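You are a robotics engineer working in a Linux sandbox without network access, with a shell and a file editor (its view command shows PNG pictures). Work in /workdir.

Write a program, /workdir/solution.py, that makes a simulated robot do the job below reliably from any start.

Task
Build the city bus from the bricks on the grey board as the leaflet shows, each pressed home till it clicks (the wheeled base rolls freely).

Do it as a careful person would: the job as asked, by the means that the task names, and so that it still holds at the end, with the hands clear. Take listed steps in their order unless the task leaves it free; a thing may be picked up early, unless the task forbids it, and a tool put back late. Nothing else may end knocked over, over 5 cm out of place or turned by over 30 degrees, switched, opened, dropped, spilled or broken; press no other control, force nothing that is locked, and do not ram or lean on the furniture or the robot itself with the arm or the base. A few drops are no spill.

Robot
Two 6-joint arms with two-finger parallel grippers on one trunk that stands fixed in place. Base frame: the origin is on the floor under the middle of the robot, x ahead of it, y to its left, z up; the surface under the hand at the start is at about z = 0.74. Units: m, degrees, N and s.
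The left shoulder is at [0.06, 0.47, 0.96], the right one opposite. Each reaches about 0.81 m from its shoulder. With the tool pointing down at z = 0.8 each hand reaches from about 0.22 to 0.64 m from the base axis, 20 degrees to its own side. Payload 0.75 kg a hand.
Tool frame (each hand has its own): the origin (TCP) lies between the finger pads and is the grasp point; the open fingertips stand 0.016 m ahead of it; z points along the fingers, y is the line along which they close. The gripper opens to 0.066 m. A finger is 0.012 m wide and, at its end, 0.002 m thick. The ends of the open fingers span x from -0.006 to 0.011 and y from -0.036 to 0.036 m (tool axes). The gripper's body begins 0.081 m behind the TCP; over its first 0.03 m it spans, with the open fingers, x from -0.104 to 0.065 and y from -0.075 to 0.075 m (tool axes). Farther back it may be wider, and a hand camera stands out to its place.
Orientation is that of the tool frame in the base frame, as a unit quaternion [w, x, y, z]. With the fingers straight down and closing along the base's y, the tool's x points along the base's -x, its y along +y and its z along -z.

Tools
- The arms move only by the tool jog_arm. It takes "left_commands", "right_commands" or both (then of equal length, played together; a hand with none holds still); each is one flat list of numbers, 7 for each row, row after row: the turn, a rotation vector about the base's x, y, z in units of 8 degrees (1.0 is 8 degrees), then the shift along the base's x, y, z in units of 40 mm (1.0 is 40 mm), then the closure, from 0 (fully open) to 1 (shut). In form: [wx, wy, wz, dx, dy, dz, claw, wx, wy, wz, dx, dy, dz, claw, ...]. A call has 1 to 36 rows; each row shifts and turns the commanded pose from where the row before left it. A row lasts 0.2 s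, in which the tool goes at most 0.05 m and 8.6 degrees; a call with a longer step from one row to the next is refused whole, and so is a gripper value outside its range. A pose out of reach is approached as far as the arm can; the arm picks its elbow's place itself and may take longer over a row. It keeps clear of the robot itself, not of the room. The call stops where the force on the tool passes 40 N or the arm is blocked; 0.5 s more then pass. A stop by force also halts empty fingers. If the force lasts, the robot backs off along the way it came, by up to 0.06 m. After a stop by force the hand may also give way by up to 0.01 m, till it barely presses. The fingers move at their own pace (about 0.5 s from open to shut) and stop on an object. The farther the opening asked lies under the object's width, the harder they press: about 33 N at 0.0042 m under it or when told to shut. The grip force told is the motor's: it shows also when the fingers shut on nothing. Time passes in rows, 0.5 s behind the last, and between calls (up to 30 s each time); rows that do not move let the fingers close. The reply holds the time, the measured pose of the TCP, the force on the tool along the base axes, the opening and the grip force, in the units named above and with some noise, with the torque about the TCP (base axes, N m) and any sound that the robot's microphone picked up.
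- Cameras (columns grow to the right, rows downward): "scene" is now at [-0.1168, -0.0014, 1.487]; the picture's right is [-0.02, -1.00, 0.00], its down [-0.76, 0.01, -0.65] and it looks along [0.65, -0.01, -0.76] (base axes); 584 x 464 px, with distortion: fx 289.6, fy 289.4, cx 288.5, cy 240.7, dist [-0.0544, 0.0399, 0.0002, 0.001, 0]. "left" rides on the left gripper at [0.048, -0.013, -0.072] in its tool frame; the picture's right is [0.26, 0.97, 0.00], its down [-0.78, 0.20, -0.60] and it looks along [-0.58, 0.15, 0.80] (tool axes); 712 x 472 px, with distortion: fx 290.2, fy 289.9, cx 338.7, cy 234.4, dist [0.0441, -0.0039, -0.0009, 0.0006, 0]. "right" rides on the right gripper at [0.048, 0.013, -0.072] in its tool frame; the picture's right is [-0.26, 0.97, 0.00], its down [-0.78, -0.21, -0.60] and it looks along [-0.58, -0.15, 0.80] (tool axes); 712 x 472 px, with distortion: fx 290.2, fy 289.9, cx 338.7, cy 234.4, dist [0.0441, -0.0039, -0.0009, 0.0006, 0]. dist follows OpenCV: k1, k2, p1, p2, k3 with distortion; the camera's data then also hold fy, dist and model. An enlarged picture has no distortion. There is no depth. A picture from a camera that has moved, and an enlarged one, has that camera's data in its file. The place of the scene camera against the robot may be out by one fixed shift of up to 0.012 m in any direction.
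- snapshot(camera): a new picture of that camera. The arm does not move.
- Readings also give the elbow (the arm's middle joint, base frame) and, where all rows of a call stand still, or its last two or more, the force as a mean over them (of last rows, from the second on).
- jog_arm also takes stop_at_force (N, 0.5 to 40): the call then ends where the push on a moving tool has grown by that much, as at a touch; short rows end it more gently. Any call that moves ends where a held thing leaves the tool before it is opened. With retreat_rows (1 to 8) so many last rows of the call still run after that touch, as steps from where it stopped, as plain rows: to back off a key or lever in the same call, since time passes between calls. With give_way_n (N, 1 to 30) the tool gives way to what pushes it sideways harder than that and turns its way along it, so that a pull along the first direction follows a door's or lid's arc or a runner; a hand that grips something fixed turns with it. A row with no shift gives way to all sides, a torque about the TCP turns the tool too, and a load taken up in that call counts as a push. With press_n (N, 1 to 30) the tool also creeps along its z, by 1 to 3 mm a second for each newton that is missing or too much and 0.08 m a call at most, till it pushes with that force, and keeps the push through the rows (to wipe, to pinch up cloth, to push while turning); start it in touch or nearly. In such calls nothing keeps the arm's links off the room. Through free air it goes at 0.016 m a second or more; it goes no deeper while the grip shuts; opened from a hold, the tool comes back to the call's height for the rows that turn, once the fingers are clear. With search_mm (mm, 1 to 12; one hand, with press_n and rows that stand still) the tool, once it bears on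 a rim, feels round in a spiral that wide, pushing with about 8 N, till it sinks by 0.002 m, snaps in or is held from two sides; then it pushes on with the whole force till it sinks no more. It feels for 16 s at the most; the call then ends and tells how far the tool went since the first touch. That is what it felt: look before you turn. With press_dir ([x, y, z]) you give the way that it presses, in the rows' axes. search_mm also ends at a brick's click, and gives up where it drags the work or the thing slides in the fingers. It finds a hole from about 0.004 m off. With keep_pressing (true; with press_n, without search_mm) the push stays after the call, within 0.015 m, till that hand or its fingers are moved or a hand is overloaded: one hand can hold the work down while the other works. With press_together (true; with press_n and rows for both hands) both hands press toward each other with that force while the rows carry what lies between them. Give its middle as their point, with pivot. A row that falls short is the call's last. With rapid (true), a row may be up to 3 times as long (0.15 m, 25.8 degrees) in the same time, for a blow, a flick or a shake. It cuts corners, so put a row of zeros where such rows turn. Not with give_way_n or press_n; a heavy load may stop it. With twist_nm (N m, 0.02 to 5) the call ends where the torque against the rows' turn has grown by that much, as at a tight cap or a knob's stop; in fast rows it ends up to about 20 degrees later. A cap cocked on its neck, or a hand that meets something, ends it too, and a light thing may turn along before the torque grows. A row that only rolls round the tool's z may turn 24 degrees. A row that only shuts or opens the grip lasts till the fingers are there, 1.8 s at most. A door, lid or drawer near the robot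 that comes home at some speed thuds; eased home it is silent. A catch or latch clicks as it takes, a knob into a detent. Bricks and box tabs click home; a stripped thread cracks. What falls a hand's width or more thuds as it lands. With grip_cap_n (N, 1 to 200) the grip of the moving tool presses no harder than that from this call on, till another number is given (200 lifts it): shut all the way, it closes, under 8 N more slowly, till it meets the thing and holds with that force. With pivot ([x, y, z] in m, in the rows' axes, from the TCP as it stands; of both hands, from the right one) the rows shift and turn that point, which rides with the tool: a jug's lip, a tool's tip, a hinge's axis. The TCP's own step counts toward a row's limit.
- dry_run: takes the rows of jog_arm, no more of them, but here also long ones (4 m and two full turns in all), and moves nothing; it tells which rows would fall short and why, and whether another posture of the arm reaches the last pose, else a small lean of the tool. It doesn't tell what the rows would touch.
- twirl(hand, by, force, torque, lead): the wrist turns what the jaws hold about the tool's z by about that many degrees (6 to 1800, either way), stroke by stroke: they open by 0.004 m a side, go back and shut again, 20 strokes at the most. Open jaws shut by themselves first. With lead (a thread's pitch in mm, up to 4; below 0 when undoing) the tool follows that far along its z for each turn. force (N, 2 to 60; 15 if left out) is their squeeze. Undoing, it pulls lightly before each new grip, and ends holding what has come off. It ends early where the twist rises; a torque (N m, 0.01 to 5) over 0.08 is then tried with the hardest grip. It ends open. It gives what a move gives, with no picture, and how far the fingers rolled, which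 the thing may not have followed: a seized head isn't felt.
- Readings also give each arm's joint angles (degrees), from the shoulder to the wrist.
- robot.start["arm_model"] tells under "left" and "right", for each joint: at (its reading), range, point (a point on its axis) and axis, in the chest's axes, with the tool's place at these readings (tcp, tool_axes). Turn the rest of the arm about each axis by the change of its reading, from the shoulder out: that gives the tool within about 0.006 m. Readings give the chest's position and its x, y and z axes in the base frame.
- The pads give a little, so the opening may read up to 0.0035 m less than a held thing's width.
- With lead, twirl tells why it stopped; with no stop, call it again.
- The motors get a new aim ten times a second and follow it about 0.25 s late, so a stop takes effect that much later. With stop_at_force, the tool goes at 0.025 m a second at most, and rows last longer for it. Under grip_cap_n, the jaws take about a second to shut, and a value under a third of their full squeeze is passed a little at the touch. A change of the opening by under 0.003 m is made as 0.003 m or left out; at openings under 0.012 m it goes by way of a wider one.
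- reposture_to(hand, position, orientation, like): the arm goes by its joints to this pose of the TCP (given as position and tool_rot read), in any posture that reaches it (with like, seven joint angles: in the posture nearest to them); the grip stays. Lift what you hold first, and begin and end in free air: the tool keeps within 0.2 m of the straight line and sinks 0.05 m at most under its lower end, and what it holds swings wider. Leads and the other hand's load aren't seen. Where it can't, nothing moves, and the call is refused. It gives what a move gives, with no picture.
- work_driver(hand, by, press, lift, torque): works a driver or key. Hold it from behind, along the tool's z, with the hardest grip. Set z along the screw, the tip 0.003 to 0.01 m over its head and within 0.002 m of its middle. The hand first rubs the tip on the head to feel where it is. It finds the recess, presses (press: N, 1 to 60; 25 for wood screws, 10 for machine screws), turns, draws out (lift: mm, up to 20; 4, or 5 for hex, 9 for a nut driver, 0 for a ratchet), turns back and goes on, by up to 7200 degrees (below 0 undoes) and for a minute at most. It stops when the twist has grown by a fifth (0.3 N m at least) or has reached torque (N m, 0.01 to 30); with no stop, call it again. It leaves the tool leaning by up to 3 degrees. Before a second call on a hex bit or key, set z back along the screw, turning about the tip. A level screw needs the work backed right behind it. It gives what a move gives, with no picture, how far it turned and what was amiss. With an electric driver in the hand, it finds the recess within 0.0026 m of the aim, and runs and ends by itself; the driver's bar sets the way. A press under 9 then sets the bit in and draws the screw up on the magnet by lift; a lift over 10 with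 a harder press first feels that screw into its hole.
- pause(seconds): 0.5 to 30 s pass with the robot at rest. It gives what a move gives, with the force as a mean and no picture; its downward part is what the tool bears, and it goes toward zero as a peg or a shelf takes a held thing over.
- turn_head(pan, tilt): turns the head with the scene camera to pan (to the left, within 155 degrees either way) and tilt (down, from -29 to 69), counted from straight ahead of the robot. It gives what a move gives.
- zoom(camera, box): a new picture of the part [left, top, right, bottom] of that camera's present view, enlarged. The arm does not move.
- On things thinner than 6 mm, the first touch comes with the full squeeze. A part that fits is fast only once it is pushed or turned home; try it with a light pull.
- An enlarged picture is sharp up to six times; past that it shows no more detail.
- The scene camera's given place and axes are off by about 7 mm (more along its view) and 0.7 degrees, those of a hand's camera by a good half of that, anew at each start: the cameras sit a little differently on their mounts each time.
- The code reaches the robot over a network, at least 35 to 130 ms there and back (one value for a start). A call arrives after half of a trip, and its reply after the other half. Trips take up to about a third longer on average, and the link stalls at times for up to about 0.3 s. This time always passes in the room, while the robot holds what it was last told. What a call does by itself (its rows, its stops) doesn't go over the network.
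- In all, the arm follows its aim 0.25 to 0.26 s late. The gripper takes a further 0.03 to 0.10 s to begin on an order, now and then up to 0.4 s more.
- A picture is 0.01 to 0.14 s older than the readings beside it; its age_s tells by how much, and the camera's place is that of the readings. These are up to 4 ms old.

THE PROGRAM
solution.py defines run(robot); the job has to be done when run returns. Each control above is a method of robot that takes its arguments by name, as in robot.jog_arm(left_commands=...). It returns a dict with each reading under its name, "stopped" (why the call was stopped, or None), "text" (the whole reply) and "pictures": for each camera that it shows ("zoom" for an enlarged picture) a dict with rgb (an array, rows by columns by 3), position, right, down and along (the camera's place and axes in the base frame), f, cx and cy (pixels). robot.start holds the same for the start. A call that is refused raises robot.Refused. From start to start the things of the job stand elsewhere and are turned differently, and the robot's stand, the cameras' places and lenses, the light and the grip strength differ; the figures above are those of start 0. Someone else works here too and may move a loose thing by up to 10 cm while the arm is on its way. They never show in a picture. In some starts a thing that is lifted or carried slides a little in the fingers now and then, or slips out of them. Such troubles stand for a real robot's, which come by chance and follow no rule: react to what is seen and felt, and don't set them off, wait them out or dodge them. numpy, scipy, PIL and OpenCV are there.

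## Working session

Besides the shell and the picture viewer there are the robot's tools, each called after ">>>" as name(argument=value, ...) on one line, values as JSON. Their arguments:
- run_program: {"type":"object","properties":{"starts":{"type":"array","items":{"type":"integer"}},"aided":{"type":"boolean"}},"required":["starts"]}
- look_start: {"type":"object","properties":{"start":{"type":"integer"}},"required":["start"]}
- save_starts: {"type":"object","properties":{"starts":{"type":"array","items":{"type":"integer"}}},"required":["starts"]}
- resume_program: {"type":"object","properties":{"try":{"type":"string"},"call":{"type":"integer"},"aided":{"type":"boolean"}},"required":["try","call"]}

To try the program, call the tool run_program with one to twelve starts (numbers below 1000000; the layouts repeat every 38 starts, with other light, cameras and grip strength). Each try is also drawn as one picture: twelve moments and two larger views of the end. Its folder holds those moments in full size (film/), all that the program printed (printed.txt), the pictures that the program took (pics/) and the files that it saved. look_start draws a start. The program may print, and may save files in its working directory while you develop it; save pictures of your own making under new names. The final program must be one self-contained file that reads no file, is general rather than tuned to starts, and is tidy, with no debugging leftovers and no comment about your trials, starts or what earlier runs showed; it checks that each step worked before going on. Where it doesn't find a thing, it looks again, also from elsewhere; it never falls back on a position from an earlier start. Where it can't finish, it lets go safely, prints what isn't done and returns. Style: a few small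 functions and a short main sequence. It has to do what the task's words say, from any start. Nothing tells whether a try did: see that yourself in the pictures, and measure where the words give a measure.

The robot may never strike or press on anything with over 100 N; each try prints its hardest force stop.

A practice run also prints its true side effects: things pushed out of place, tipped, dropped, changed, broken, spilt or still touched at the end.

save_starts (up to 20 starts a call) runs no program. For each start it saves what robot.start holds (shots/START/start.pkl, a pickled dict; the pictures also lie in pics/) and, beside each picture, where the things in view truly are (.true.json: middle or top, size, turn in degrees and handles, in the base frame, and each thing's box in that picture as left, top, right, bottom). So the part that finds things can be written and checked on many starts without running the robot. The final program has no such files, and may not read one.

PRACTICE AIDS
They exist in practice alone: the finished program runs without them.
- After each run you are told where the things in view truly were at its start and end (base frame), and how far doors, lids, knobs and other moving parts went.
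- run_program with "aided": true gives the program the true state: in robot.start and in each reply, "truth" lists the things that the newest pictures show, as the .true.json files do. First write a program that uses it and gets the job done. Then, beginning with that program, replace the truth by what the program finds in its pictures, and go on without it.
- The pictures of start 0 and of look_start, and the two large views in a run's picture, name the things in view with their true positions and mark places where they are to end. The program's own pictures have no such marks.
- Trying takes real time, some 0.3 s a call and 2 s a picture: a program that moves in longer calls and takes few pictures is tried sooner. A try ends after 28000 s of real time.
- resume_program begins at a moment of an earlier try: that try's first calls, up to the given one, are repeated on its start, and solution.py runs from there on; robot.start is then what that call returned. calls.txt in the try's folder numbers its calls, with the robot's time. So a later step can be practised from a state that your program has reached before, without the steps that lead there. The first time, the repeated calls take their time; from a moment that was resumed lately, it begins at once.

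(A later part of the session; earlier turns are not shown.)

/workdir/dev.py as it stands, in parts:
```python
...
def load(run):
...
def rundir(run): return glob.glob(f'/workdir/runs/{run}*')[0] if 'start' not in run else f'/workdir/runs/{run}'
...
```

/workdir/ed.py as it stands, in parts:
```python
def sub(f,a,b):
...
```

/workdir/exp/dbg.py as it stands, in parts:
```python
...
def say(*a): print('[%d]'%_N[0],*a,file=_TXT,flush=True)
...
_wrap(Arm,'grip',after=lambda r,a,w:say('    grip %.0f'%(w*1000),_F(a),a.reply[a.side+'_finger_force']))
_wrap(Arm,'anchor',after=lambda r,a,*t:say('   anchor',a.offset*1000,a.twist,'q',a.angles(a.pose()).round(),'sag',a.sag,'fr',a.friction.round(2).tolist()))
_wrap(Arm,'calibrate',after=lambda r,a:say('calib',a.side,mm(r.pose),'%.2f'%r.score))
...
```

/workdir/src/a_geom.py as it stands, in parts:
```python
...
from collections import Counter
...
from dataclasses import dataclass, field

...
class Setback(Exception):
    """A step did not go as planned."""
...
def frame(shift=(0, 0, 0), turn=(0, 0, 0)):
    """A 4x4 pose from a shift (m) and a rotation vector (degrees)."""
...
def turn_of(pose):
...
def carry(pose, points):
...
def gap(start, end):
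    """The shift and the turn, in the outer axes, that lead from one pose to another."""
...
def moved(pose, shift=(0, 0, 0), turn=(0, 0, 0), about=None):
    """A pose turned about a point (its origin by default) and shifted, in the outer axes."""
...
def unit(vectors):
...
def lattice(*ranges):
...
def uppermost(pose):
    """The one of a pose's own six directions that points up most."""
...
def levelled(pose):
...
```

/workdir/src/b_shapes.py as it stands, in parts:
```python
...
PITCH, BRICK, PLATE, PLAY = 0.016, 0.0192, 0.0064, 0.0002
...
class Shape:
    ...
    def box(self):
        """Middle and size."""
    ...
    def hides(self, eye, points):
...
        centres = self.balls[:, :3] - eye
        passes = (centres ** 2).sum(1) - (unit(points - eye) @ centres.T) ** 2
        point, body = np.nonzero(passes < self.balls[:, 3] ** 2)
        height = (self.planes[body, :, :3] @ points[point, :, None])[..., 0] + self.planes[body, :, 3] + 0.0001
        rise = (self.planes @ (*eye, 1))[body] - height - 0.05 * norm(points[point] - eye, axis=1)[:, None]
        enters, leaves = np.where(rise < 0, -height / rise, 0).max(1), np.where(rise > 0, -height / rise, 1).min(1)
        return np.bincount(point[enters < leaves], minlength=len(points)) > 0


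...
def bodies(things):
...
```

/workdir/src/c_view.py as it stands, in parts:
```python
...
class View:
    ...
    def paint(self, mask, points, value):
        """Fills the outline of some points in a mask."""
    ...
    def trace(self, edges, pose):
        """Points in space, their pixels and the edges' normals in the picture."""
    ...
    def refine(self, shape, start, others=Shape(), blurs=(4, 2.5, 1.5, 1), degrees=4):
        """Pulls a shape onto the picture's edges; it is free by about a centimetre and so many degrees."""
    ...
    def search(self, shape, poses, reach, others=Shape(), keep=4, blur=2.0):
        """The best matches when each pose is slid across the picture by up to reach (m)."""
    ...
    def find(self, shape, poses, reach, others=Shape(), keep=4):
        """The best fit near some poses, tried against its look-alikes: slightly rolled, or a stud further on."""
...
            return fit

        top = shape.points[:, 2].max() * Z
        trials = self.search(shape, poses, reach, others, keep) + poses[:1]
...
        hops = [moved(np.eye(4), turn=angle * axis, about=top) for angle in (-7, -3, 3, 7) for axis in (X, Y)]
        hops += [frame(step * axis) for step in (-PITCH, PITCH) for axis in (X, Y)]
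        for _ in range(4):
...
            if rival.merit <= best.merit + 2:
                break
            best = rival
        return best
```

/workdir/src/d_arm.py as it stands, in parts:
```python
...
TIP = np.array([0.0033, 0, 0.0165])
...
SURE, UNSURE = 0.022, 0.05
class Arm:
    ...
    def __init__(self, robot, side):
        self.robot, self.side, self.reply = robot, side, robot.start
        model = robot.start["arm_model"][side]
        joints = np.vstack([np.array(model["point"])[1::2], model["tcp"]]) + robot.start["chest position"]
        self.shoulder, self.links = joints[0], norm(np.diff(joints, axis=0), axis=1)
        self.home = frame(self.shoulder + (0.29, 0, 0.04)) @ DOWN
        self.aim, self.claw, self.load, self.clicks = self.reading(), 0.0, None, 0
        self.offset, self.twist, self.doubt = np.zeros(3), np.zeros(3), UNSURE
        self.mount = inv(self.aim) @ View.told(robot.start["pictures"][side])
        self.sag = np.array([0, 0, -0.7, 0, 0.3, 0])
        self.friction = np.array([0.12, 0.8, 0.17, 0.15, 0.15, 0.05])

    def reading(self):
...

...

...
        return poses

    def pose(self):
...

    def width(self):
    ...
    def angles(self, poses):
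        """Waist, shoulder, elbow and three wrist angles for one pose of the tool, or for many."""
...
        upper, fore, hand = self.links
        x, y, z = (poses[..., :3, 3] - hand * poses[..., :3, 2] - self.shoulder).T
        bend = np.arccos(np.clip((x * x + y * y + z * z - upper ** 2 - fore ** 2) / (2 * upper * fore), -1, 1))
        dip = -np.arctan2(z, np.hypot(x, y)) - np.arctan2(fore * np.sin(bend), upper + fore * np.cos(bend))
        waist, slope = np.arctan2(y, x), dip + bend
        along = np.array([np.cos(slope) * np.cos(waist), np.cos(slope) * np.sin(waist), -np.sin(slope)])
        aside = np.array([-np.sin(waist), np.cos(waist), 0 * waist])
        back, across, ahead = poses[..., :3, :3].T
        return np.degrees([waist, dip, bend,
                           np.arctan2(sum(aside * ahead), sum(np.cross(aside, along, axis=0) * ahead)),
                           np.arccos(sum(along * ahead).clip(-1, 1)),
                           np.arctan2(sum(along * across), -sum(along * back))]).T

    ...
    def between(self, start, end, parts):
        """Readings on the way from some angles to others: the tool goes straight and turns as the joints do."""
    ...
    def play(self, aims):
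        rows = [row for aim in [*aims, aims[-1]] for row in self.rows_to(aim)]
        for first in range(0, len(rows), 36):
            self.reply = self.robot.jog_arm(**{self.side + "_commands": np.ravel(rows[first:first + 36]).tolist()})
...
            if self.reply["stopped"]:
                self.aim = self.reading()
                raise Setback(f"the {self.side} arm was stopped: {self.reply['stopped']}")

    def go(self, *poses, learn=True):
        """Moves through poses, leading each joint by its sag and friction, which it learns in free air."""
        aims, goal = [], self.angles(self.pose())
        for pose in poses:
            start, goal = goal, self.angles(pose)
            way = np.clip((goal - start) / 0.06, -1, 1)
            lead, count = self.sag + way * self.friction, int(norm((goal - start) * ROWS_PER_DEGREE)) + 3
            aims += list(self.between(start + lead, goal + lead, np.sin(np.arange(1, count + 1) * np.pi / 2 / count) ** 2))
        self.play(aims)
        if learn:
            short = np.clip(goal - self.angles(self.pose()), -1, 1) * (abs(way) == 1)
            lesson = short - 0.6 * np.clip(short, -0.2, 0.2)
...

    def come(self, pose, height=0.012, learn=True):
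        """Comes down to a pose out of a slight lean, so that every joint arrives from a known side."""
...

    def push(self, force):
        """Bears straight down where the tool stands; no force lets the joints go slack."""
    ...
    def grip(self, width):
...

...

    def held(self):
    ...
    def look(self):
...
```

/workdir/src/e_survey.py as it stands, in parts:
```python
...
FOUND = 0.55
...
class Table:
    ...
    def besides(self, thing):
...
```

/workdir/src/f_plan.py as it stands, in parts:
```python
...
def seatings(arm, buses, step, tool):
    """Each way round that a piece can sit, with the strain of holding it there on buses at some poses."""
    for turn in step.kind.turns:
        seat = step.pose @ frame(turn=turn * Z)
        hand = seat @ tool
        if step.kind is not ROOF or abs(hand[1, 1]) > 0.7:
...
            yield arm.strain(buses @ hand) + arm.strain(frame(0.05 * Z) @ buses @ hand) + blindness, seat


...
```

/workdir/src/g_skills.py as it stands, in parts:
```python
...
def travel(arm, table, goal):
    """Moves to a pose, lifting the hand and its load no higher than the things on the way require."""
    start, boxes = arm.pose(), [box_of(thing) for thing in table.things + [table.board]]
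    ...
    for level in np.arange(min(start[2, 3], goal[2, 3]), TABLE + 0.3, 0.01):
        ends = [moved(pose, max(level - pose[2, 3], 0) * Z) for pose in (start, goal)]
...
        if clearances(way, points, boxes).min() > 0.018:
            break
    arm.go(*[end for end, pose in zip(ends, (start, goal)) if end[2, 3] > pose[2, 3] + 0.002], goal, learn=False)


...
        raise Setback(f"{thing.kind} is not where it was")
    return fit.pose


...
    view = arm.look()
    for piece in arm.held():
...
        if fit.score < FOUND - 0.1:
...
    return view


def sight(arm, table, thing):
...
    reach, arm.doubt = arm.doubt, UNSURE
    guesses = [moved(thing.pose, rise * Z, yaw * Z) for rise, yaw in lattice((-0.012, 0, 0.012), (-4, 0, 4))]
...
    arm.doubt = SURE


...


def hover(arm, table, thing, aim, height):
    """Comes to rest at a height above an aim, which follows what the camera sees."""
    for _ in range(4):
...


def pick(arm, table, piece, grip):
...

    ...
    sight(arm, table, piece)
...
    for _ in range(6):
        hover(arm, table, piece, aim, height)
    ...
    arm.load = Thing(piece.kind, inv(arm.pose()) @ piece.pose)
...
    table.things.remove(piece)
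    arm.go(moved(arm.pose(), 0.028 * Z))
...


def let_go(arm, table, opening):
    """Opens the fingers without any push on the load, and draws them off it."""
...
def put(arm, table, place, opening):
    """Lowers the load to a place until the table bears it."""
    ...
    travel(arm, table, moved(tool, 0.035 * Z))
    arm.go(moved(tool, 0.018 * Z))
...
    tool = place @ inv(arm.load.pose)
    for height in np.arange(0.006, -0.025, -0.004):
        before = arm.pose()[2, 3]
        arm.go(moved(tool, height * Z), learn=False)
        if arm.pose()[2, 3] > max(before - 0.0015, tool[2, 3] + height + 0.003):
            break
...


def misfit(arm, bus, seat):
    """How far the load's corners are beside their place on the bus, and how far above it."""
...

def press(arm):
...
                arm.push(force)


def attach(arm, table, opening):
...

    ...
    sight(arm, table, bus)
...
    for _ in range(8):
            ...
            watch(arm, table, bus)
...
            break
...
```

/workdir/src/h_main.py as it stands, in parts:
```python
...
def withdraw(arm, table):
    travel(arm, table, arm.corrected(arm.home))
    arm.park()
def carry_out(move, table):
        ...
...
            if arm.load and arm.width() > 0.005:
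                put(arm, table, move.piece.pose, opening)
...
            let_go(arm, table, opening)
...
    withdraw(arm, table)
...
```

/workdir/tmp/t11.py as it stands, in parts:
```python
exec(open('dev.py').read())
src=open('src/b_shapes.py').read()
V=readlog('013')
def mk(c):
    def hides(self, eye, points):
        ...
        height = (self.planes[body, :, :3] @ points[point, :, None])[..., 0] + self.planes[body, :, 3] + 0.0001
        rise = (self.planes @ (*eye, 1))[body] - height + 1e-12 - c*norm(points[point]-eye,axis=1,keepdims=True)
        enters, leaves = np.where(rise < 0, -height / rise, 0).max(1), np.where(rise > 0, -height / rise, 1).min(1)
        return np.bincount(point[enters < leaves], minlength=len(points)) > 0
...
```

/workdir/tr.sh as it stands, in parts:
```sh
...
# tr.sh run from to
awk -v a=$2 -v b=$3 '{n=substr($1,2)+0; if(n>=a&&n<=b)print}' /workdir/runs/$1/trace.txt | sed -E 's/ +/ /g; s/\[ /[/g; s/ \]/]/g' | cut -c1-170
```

View /workdir/tmp/a.png

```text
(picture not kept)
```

```bash
cd /workdir; python - <<'EOF'
from ed import sub
sub('src/a_geom.py','from dataclasses','from contextlib import suppress\nfrom dataclasses')
f='src/b_shapes.py'
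sub(f,'"""Which points lie behind one of the bodies, seen from the eye."""','"""Which points lie behind one of the bodies, or all but graze it, seen from the eye."""')
sub(f,"[body] - height + 1e-12\n","[body] - height - 0.05 * norm(points[point] - eye, axis=1)[:, None]\n")
f='src/c_view.py'
s=open(f).read(); i=s.index('        trials = self.search(shape, poses, reach, others, keep) + poses[:1]')
s=s[:i]+'''        def weigh(fit):
            fit.merit -= 15 * norm((np.array(poses) - fit.pose) @ (*top, 1), axis=1).min() / reach
            return fit

        top = shape.points[:, 2].max() * Z
        trials = self.search(shape, poses, reach, others, keep) + poses[:1]
        best = max(weigh(self.refine(shape, trial, others)) for trial in trials)
        hops = [moved(np.eye(4), turn=angle * axis, about=top) for angle in (-7, -3, 3, 7) for axis in (X, Y)]
        hops += [frame(step * axis) for step in (-PITCH, PITCH) for axis in (X, Y)]
        for _ in range(4):
            rival = max(weigh(self.refine(shape, best.pose @ hop, others, (2, 1))) for hop in hops)
            if rival.merit <= best.merit + 2:
                break
            best = rival
        return best


'''
open(f,'w').write(s)
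f='src/d_arm.py'
sub(f,'''    def pose(self):
        return self.offset @ self.reading() @ self.twist
''','''    def bearings(self, points):
        """The axes outward, round the shoulder and up."""
        outward = unit((points - self.shoulder) * (1, 1, 0))
        return np.stack([outward, np.cross(Z, outward), Z + 0 * outward], -1)

    def corrected(self, poses, sign=1):
        """The true poses for some readings or, with a sign of -1, the readings for true poses."""
        axes, poses = self.bearings(poses[..., :3, 3] + min(sign, 0) * self.offset), poses.copy()
        poses[..., :3, :3] = axes @ frame(turn=sign * self.twist)[:3, :3] @ axes.swapaxes(-1, -2) @ poses[..., :3, :3]
        poses[..., :3, 3] += sign * self.offset
        return poses

    def pose(self):
        return self.corrected(self.reading())
''')
sub(f,"poses = inv(self.offset) @ poses @ inv(self.twist)","poses = self.corrected(poses, -1)")
sub(f,"np.eye(4), np.eye(4), UNSURE","np.zeros(3), np.zeros(3), UNSURE")
sub(f,"self.load, self.clicked = self.reading(), 0.0, None, False","self.load, self.clicks = self.reading(), 0.0, None, 0")
sub(f,'''            self.clicked |= "click" in str(self.reply.get("heard"))
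''','''            heard = str(self.reply.get("heard"))
            self.clicks += heard.count("click") - heard.count("pop")
''')
sub(f,'''            self.sag += 0.75 * lesson
            self.friction = np.maximum(self.friction + 0.2 * lesson * way, 0)''','''            self.sag += 0.55 * lesson
            self.friction = np.maximum(self.friction + 0.4 * lesson * way, 0)''')
sub(f,'''        outward = unit((pose[:3, 3] - self.shoulder) * (1, 1, 0))
        self.go(moved(pose, height * Z, 0.9 * (Z - outward) + 0.4 * np.cross(Z, outward)), pose, learn=learn)''','''        self.go(moved(pose, height * Z, self.bearings(pose[:3, 3]) @ (-0.9, 0.4, 0.9)), pose, learn=learn)''')
sub(f,'''    def anchor(self, true):
        """Takes the tool to be truly at this pose."""
        self.offset = frame(gap(self.reading(), true)[0])
        self.twist = inv(self.offset @ self.reading()) @ true
''','''    def anchor(self, seen, true, trust):
        """Corrects the readings by a thing's known pose; of the turn that it shows, only a share is trusted."""
        relative = inv(self.pose()) @ seen
        self.twist += trust * (gap(seen, true)[1] @ self.bearings(true[:3, 3]))
        self.offset += gap(self.pose() @ relative, true)[0]
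''')
f='src/f_plan.py'
sub(f,'''            off_middle = norm((hand @ arm.mount)[:2, 3])
''','''            blindness = 2 - 20 * norm((hand @ arm.mount)[:2, 3])
''')
sub(f,"+ 10 * off_middle, seat","+ blindness, seat")
f='src/g_skills.py'
sub(f,"way = arm.offset @ arm.between(*arm.angles(np.array(ends)), np.linspace(0, 1, 25)) @ arm.twist","way = arm.corrected(arm.between(*arm.angles(np.array(ends)), np.linspace(0, 1, 25)))")
sub(f,"+ 0.002], goal)","+ 0.002], goal, learn=False)")
s=open(f).read(); i=s.index('def locate'); j=s.index('def hover')
s=s[:i]+'''def locate(view, table, thing, reach, guesses=()):
    """A thing's pose in a hand's picture, near where it is thought to be."""
    fit = view.find(thing.kind.shape, [thing.pose, *guesses], reach, bodies(table.besides(thing)))
    shift, turn = gap(thing.pose, fit.pose)
    if fit.score < FOUND - 0.05 or norm(shift) > reach + 0.01 or norm(turn) > 13:
        raise Setback(f"{thing.kind} is not where it was")
    return fit.pose


def look_past_load(arm):
    """Measures anew how the load sits in the fingers, and gives the rest of the picture."""
    view = arm.look()
    for piece in arm.held():
        fit = view.find(piece.kind.shape, [piece.pose], 0.008)
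        if fit.score < FOUND + 0.1:
            tool = arm.pose() @ frame(TIP - 0.004 * Z)
            swung = [moved(piece.pose, turn=angle * tool[:3, 1], about=tool[:3, 3]) for angle in range(-90, 91, 6)]
            fit = max(fit, view.find(piece.kind.shape, swung, 0.015, keep=8))
        if fit.score < FOUND - 0.1:
            raise Setback(f"{piece.kind} has shifted in the fingers")
        arm.load.pose = inv(arm.pose()) @ fit.pose
        view.paint(view.covered, carry(fit.pose, 1.03 * piece.kind.shape.points), 1)
    return view


def sight(arm, table, thing):
    """Finds a thing from afar with the hand's camera and takes the arm's bearings from it."""
    reach, arm.doubt = arm.doubt, UNSURE
    guesses = [moved(thing.pose, rise * Z, yaw * Z) for rise, yaw in lattice((-0.012, 0, 0.012), (-4, 0, 4))]
    top = frame(thing.kind.shape.box()[0] + uppermost(thing.pose) * thing.kind.shape.box()[1] / 2)
    arm.anchor(locate(look_past_load(arm), table, thing, reach, guesses) @ top, thing.pose @ top, (0.4, 0.4, 1))
    arm.doubt = SURE


def watch(arm, table, thing):
    """Follows a thing from close by."""
    pose = locate(look_past_load(arm), table, thing, 0.01)
    if arm.load and norm(gap(pose, levelled(pose))[1]) > 8:
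        raise Setback(f"{thing.kind} does not stand level")
    thing.pose = pose


'''+s[j:]
open(f,'w').write(s)
sub(f,"    height = grip.depth + 0.006\n","    height, surveyed = grip.depth + 0.006, piece.pose\n")
sub(f,"    table.things.remove(piece)\n","    arm.anchor(piece.pose, surveyed, 0.7)\n    piece.pose = surveyed\n    table.things.remove(piece)\n")
sub(f,"0.028 * Z))\n    watch(arm, table)","0.028 * Z))\n    look_past_load(arm)")
sub(f,"0.018 * Z))\n    watch(arm, table)","0.018 * Z))\n    with suppress(Setback):\n        look_past_load(arm)")
sub(f,'''def press(arm):
    """Pushes ever harder until the load clicks home."""
    for force in (12, 17, 22, 26, 30, 34):
        if not arm.clicked:
            arm.push(force)
''','''def press(arm):
    """Pushes ever harder until the load, and whatever came loose meanwhile, has clicked home."""
    with suppress(Setback):
        for force in (12, 17, 22, 26, 30, 33):
            if arm.clicks < 1:
                arm.push(force)
''')
sub(f,"arm.clicked = False","arm.clicks = 0")
sub(f,"if arm.clicked:","if misfit(arm, bus, seat)[1] < (0.002 if arm.clicks > 0 else 0.0007):")
f='src/h_main.py'
sub(f,"arm.offset @ arm.home @ arm.twist","arm.corrected(arm.home)")
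sub(f,'''        if arm.load and arm.width() > 0.005:
            put(arm, table, move.piece.pose, opening)
        else:
            let_go(arm, table, opening)
''','''        with suppress(Setback):
            if arm.load and arm.width() > 0.005:
                put(arm, table, move.piece.pose, opening)
        if arm.claw == 1:
            let_go(arm, table, opening)
        table.things = [thing for thing in table.things if thing.kind.colour not in (move.piece.kind.colour, "black")]
''')
f='exp/dbg.py'
sub(f,"lambda r,a,t:say('   anchor',a.offset[:3,3]*1000,turn_of(a.twist),","lambda r,a,*t:say('   anchor',a.offset*1000,a.twist,")
EOF
./mk.sh exp/dbg.py exp/lim.py; cat > sum.sh <<'EOF'
#!/bin/bash
# sum.sh rundir... : one line per run
for r in "$@"; do python - "$r" <<'PY'
import sys,re
o=''
for l in open(sys.argv[1]+'/trace.txt'):
    n=l[1:l.find(']')]
    if m:=re.search(r'MOVE step (\d+) (\w)\w+ the (\w\w\w)',l): o+=' | %s%s%s%s@%s'%(m[1],m[2].upper(),m[3],'' if 'None' in l else '>',n)
    elif m:=re.search(r'misfit \[ *(\S+) +(\S+?) ?\]',l): o+=' %s/%s'%(m[1],m[2])
    elif '!!' in l: o+=' '+l.split(None,3)[3].strip().replace('None ','').replace('click','C')[:70]
    elif 'SETBACK' in l: o+=' **%s@%s**'%(l.split('SETBACK')[1].strip()[:60],n)
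    elif re.search(r'missing \[.+\]',l): o+=' MISSING'+l.split('missing')[1].strip()
    elif re.search(r'\] +(tamp|nudge)',l): o+=' '+l.split()[1]
    elif 'Error' in l: o+=' '+l.strip()
print(sys.argv[1].split('/')[-1],o)
PY
done
EOF
chmod +x sum.sh
```

```text
1196 solution.py
```

>>> run_program(starts=[6,12,10], aided=true)

```text
start 6: the program ran to its end; ended at 751 s after 428 calls; force stops 1, the hardest at 40 N; side effects: bus on the floor; bus on the floor; bus on the floor; bus on the floor; bus on the floor; picture: runs/014_start6/film.png
truly, at the start (base frame, m): black wheeled base middle [0.643, -0.27, 0.764], turned -93.0 degrees; blue one-by-eight brick middle [0.397, -0.356, 0.758], turned -177.0 degrees; blue one-by-eight brick middle [0.429, 0.4, 0.752], turned -18.0 degrees; red two-by-four sloped brick middle [0.448, -0.192, 0.758], turned 179.0 degrees; yellow one-by-four window frame middle [0.455, -0.442, 0.748], turned -150.0 degrees; yellow one-by-four window frame middle [0.498, 0.129, 0.767], turned 12.0 degrees; white one-by-four window frame middle [0.635, 0.237, 0.767], turned -87.0 degrees; white one-by-four window frame middle [0.483, 0.28, 0.767], turned -30.0 degrees; red four-by-four building plate middle [0.393, 0.226, 0.751], turned -2.0 degrees; red four-by-four building plate middle [0.461, -0.286, 0.751], turned -87.0 degrees; yellow one-by-two brick middle [0.568, 0.201, 0.758], turned -122.0 degrees; building board middle [0.523, -0.023, 0.743], turned -90.0 degrees; toy wheel middle [0.606, -0.203, 0.76], turned to 0.0 degrees (shut 0.0, open 360.0); toy wheel middle [0.6, -0.333, 0.76], turned to 0.0 degrees (shut 0.0, open 360.0); toy wheel middle [0.686, -0.206, 0.76], turned to 0.0 degrees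 (shut 0.0, open 360.0)
truly, at the end (base frame, m): black wheeled base middle [0.135, -0.92, 0.046], turned 89.0 degrees; blue one-by-eight brick middle [0.167, -0.936, 0.06], turned -91.0 degrees; blue one-by-eight brick middle [0.154, -0.936, 0.016], turned 89.0 degrees; red two-by-four sloped brick middle [0.161, -0.856, 0.039], turned 89.0 degrees; yellow one-by-four window frame middle [0.192, -0.936, 0.044], turned -91.0 degrees; yellow one-by-four window frame middle [0.183, -0.936, 0.011], turned -91.0 degrees; white one-by-four window frame middle [0.635, 0.237, 0.767], turned -87.0 degrees; white one-by-four window frame middle [0.483, 0.28, 0.767], turned -30.0 degrees; red four-by-four building plate middle [0.393, 0.226, 0.751], turned -2.0 degrees; red four-by-four building plate middle [0.601, -0.465, 0.745], turned 90.0 degrees; yellow one-by-two brick middle [0.569, 0.201, 0.758], turned -122.0 degrees
truly, parts that move: toy wheel turns from 0 (shut) to 360 (open) degrees: 0 at the start, 0 to 0 on the way, 0 at the end; toy wheel turns from 0 (shut) to 360 (open) degrees: 0 at the start, 0 to 0 on the way, 0 at the end; toy wheel turns from 0 (shut) to 360 (open) degrees: 0 at the start, 0 to 0 on the way, 0 at the end; toy wheel turns from 0 (shut) to 360 (open) degrees: 0 at the start, 0 to 0 on the way, 0 at the end; toy wheel turns from 0 (shut) to 360 (open) degrees: -4.6 at the start, -4.6 to -4.6 on the way, -4.6 at the end; toy wheel turns from 0 (shut) to 360 (open) degrees: -0.1 at the start, -0.1 to -0.1 on the way, -0.1 at the end; toy wheel turns from 0 (shut) to 360 (open) degrees: -2.1 at the start, -2.1 to -2.1 on the way, -2.1 at the end; toy wheel turns from 0 (shut) to 360 (open) degrees: -4.5 at the start, -4.5 to -4.5 on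 the way, -4.5 at the end
Setback: the black wheeled base does not stand level.
Setback: the black wheeled base is not where it was.
Traceback (most recent call last):
  File "solution.py", line 1190, in run
    try: _run(_Robot(robot))
         ~~~~^^^^^^^^^^^^^^^
  File "solution.py", line 1134, in run
    carry_out(next_move(arms, table), table)
              ~~~~~~~~~^^^^^^^^^^^^^
  File "solution.py", line 928, in next_move
    raise Setback(f"{kind} is not in sight")
<run_path>.Setback: the yellow window is not in sight

calls 428 real 958 cpu 197

start 12: the program ran to its end; ended at 736 s after 425 calls; force stops 1, the hardest at 44 N; side effects: none; picture: runs/014_start12/film.png
truly, at the start (base frame, m): black wheeled base middle [0.569, -0.316, 0.764], turned -50.0 degrees; blue one-by-eight brick middle [0.35, -0.27, 0.758], turned -92.0 degrees; blue one-by-eight brick middle [0.327, 0.304, 0.748], turned -106.0 degrees; red two-by-four sloped brick middle [0.406, -0.241, 0.758], turned 177.0 degrees; yellow one-by-four window frame middle [0.435, -0.352, 0.767], turned 171.0 degrees; yellow one-by-four window frame middle [0.492, 0.069, 0.767], turned 162.0 degrees; white one-by-four window frame middle [0.372, 0.133, 0.767], turned 177.0 degrees; white one-by-four window frame middle [0.479, 0.165, 0.767], turned 143.0 degrees; red four-by-four building plate middle [0.543, 0.291, 0.751], turned 19.0 degrees; red four-by-four building plate middle [0.417, -0.424, 0.751], turned 165.0 degrees; yellow one-by-two brick middle [0.448, 0.268, 0.758], turned 7.0 degrees; building board middle [0.488, -0.076, 0.743], turned -92.0 degrees; toy wheel middle [0.496, -0.291, 0.76], turned to -0.0 degrees (shut 0.0, open 360.0)
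truly, at the end (base frame, m): black wheeled base middle [0.351, 0.029, 0.761], turned -91.0 degrees; blue one-by-eight brick middle [0.324, 0.014, 0.785], turned -91.0 degrees; blue one-by-eight brick middle [0.372, 0.013, 0.789], turned -91.0 degrees; red two-by-four sloped brick middle [0.35, 0.093, 0.787], turned 89.0 degrees; yellow one-by-four window frame middle [0.322, 0.014, 0.814], turned -91.0 degrees; yellow one-by-four window frame middle [0.37, 0.013, 0.817], turned 89.0 degrees; white one-by-four window frame middle [0.372, 0.133, 0.767], turned 177.0 degrees; white one-by-four window frame middle [0.479, 0.165, 0.767], turned 143.0 degrees; red four-by-four building plate middle [0.543, 0.291, 0.751], turned 19.0 degrees; red four-by-four building plate middle [0.417, -0.424, 0.751], turned 165.0 degrees; yellow one-by-two brick middle [0.448, 0.268, 0.758], turned 7.0 degrees; toy wheel middle [0.392, 0.094, 0.76], turned to -29.5 degrees (shut 0.0, open 360.0); toy wheel middle [0.312, 0.095, 0.754], turned to -2.3 degrees (shut 0.0, open 360.0)
truly, parts that move: toy wheel turns from 0 (shut) to 360 (open) degrees: -0 at the start, -0 to -0 on the way, -0 at the end; toy wheel turns from 0 (shut) to 360 (open) degrees: -0 at the start, -0 to -0 on the way, -0 at the end; toy wheel turns from 0 (shut) to 360 (open) degrees: 0 at the start, 0 to 0 on the way, 0 at the end; toy wheel turns from 0 (shut) to 360 (open) degrees: 0 at the start, 0 to 0 on the way, 0 at the end; toy wheel turns from 0 (shut) to 360 (open) degrees: 0 at the start, 0 to 0 on the way, 0 at the end; toy wheel turns from 0 (shut) to 360 (open) degrees: 21.2 at the start, 21.2 to 21.3 on the way, 21.3 at the end; toy wheel turns from 0 (shut) to 360 (open) degrees: -0.1 at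 the start, -0.1 to -0.1 on the way, -0.1 at the end; toy wheel turns from 0 (shut) to 360 (open) degrees: 23.6 at the start, 23.6 to 23.7 on the way, 23.7 at the end
Setback: the blue 1x8 brick is not where it was.
Setback: the black wheeled base does not stand level.
Setback: the right arm was stopped: stopped in row 8 (right hand): the force on the tool passed its limit at 44 N (the readings are from after the stop); the commanded pose is now the measured one.
Traceback (most recent call last):
  File "solution.py", line 1190, in run
    try: _run(_Robot(robot))
         ~~~~^^^^^^^^^^^^^^^
  File "solution.py", line 1134, in run
    carry_out(next_move(arms, table), table)
    ~~~~~~~~~^^^^^^^^^^^^^^^^^^^^^^^^^^^^^^^
  File "solution.py", line 1156, in g
    if before: before(*a,**k)
               ~~~~~~^^^^^^^^
  File "solution.py", line 1195, in _lim
    if _S[0]>=3: raise RuntimeError('enough setbacks')
                 ^^^^^^^^^^^^^^^^^^^^^^^^^^^^^^^^^^^^^
RuntimeError: enough setbacks

calls 425 real 1098 cpu 245

start 10: the program ran to its end; ended at 841 s after 451 calls; force stops 2, the hardest at 53 N; side effects: none; picture: runs/014_start10/film.png
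truly, at the start (base frame, m): black wheeled base middle [0.623, -0.239, 0.764], turned -3.0 degrees; blue one-by-eight brick middle [0.402, -0.296, 0.758], turned -33.0 degrees; blue one-by-eight brick middle [0.494, 0.187, 0.758], turned -90.0 degrees; red two-by-four sloped brick middle [0.458, -0.188, 0.758], turned 179.0 degrees; yellow one-by-four window frame middle [0.541, -0.35, 0.767], turned -16.0 degrees; yellow one-by-four window frame middle [0.45, 0.15, 0.767], turned -90.0 degrees; white one-by-four window frame middle [0.607, 0.249, 0.767], turned -168.0 degrees; white one-by-four window frame middle [0.612, 0.329, 0.767], turned -149.0 degrees; red four-by-four building plate middle [0.374, 0.203, 0.751], turned -70.0 degrees; red four-by-four building plate middle [0.446, -0.413, 0.75], turned -148.0 degrees; yellow one-by-two brick middle [0.376, 0.357, 0.757], turned -175.0 degrees; building board middle [0.535, -0.02, 0.743], turned -90.0 degrees; toy wheel middle [0.56, -0.196, 0.76], turned to -0.0 degrees (shut 0.0, open 360.0); toy wheel middle [0.556, -0.276, 0.76], turned to -0.0 degrees (shut 0.0, open 360.0); toy wheel middle [0.69, -0.202, 0.76], turned to -0.0 degrees (shut 0.0, open 360.0); toy wheel middle [0.686, -0.282, 0.76], turned to -0.0 degrees (shut 0.0, open 360.0)
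truly, at the end (base frame, m): black wheeled base middle [0.516, -0.287, 0.764], turned -57.0 degrees; blue one-by-eight brick middle [0.505, -0.313, 0.79], turned 123.0 degrees; blue one-by-eight brick middle [0.545, -0.287, 0.79], turned -57.0 degrees; red two-by-four sloped brick middle [0.482, -0.233, 0.79], turned 123.0 degrees; yellow one-by-four window frame middle [0.504, -0.313, 0.818], turned 123.0 degrees; yellow one-by-four window frame middle [0.545, -0.287, 0.819], turned -57.0 degrees; white one-by-four window frame middle [0.607, 0.249, 0.767], turned -168.0 degrees; white one-by-four window frame middle [0.612, 0.329, 0.767], turned -149.0 degrees; red four-by-four building plate middle [0.375, 0.203, 0.751], turned -70.0 degrees; red four-by-four building plate middle [0.447, -0.412, 0.75], turned -148.0 degrees; yellow one-by-two brick middle [0.376, 0.357, 0.757], turned -175.0 degrees; toy wheel middle [0.517, -0.363, 0.76], turned to 126.1 degrees (shut 0.0, open 360.0); toy wheel middle [0.447, -0.254, 0.76], turned to 166.6 degrees (shut 0.0, open 360.0)
truly, parts that move: toy wheel turns from 0 (shut) to 360 (open) degrees: -0 at the start, -2 to -0 on the way, -2 at the end; toy wheel turns from 0 (shut) to 360 (open) degrees: -0 at the start, -2.1 to -0 on the way, -2.1 at the end; toy wheel turns from 0 (shut) to 360 (open) degrees: -0 at the start, -3.5 to -0 on the way, -3.5 at the end; toy wheel turns from 0 (shut) to 360 (open) degrees: -0 at the start, -0 to -0 on the way, -0 at the end; toy wheel turns from 0 (shut) to 360 (open) degrees: -2.1 at the start, -2.1 to -1.3 on the way, -1.3 at the end; toy wheel turns from 0 (shut) to 360 (open) degrees: -1.9 at the start, -1.9 to -1.9 on the way, -1.9 at the end; toy wheel turns from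 0 (shut) to 360 (open) degrees: -0.3 at the start, -0.3 to -0.3 on the way, -0.3 at the end; toy wheel turns from 0 (shut) to 360 (open) degrees: -1.9 at the start, -1.9 to -1.9 on the way, -1.9 at the end
Setback: the black wheeled base is not where it was.
Setback: the right arm was stopped: stopped in row 7 (right hand): the force on the tool passed its limit at 53 N (the readings are from after the stop); the commanded pose is now the measured one.
Setback: the left arm was stopped: stopped in row 5 (left hand): the force on the tool passed its limit at 40 N (the readings are from after the stop); the commanded pose is now the measured one.
Traceback (most recent call last):
  File "solution.py", line 1190, in run
    try: _run(_Robot(robot))
         ~~~~^^^^^^^^^^^^^^^
  File "solution.py", line 1134, in run
    carry_out(next_move(arms, table), table)
    ~~~~~~~~~^^^^^^^^^^^^^^^^^^^^^^^^^^^^^^^
  File "solution.py", line 1156, in g
    if before: before(*a,**k)
               ~~~~~~^^^^^^^^
  File "solution.py", line 1195, in _lim
    if _S[0]>=3: raise RuntimeError('enough setbacks')
                 ^^^^^^^^^^^^^^^^^^^^^^^^^^^^^^^^^^^^^
RuntimeError: enough setbacks

calls 451 real 1121 cpu 275
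```

```bash
cd /workdir; ./sum.sh runs/014_*
```

```text
014_start10  | 0Rred>@22 | 0Ryel>@55 | 0Rbla>@84 | 0Rblu@115 0.3/3.1 C 0.3/-0.1 | 1Lblu>@149 | 1Rblu@182 0.1/3.5 C 0.1/0.3 | 2Rred@215 **the black wheeled base is not where it was@238** | 2Rbla>@261 stopped in row 7 (right hand): the force on the tool passed its limit  **the right arm was stopped: stopped in row 7 (right hand): th@268** | 2Rbla>@276 | 2Rred@309 0.6/3.6 C 0.6/0.5 | 3Ryel@345 0.7/1.3 C 0.7/0.1 | 4Lyel>@377 | 4Ryel@405 0.2/2.6 C 0.3/0.1 | 5Lwhi>@438 stopped in row 5 (left hand): the force on the tool passed its limit a **the left arm was stopped: stopped in row 5 (left hand): the @440** if _S[0]>=3: raise RuntimeError('enough setbacks') RuntimeError: enough setbacks
014_start12  | 0Rbla>@21 | 0Rblu@53 0.7/3.2 C 0.5/0.4 | 1Lblu>@86 | 1Rblu>@114 | 1Rblu@145 **the blue 1x8 brick is not where it was@147** | 1Rblu@155 1.3/5.2 1.3/5.2 1.1/5.2 1.1/5.2 1./5. 1./5. 1.3/5.1 1.3/5.1 0.4/4. C 0.3/0.7 | 2Rred@215 1.7/4.8 1.7/4.8 0.9/3.8 C 0.8/0.9 | 3Ryel@266 0.3/2.3 C 0.3/0.5 | 4Lyel>@295 | 4Ryel@321 0.7/4.9 0.7/5. 1.2/5. 1.2/5. 0.9/4.8 0.5/1. **the black wheeled base does not stand level@397** C | 4Rbla>@414 stopped in row 8 (right hand): the force on the tool passed its limit  **the right arm was stopped: stopped in row 8 (right hand): th@417** if _S[0]>=3: raise RuntimeError('enough setbacks') RuntimeError: enough setbacks
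014_start6  | 0Rred>@21 | 0Rred>@50 | 0Rbla>@78 | 0Rblu@106 0.4/3.3 C 0.3/0.3 | 1Lblu>@143 | 1Rblu@173 0.4/4. C 0.5/1. | 2Rred@208 0.3/3.5 C 0.4/0.5 | 3Ryel>@242 | 3Ryel@274 1.3/4.8 1.3/4.8 0.8/5.3 pop 0.6/0.5 C C | 4Lyel>@324 pop | 4Ryel@350 0.7/5.1 C, pop, C, pop C 1./2.6 0.9/2.1 0.9/2.2 **the black wheeled base does not stand level@400** C stopped in row 5 (right hand): the force on the tool passed its limit  **the right arm was stopped: stopped in row 5 (right hand): th@405** | 4Rbla>@417 **the black wheeled base is not where it was@421** pop, pop, pop, pop, C, pop, thud, thud, thud MISSING['the black wheeled base', 'the yellow window'] **the yellow window is not in sight@428**
```

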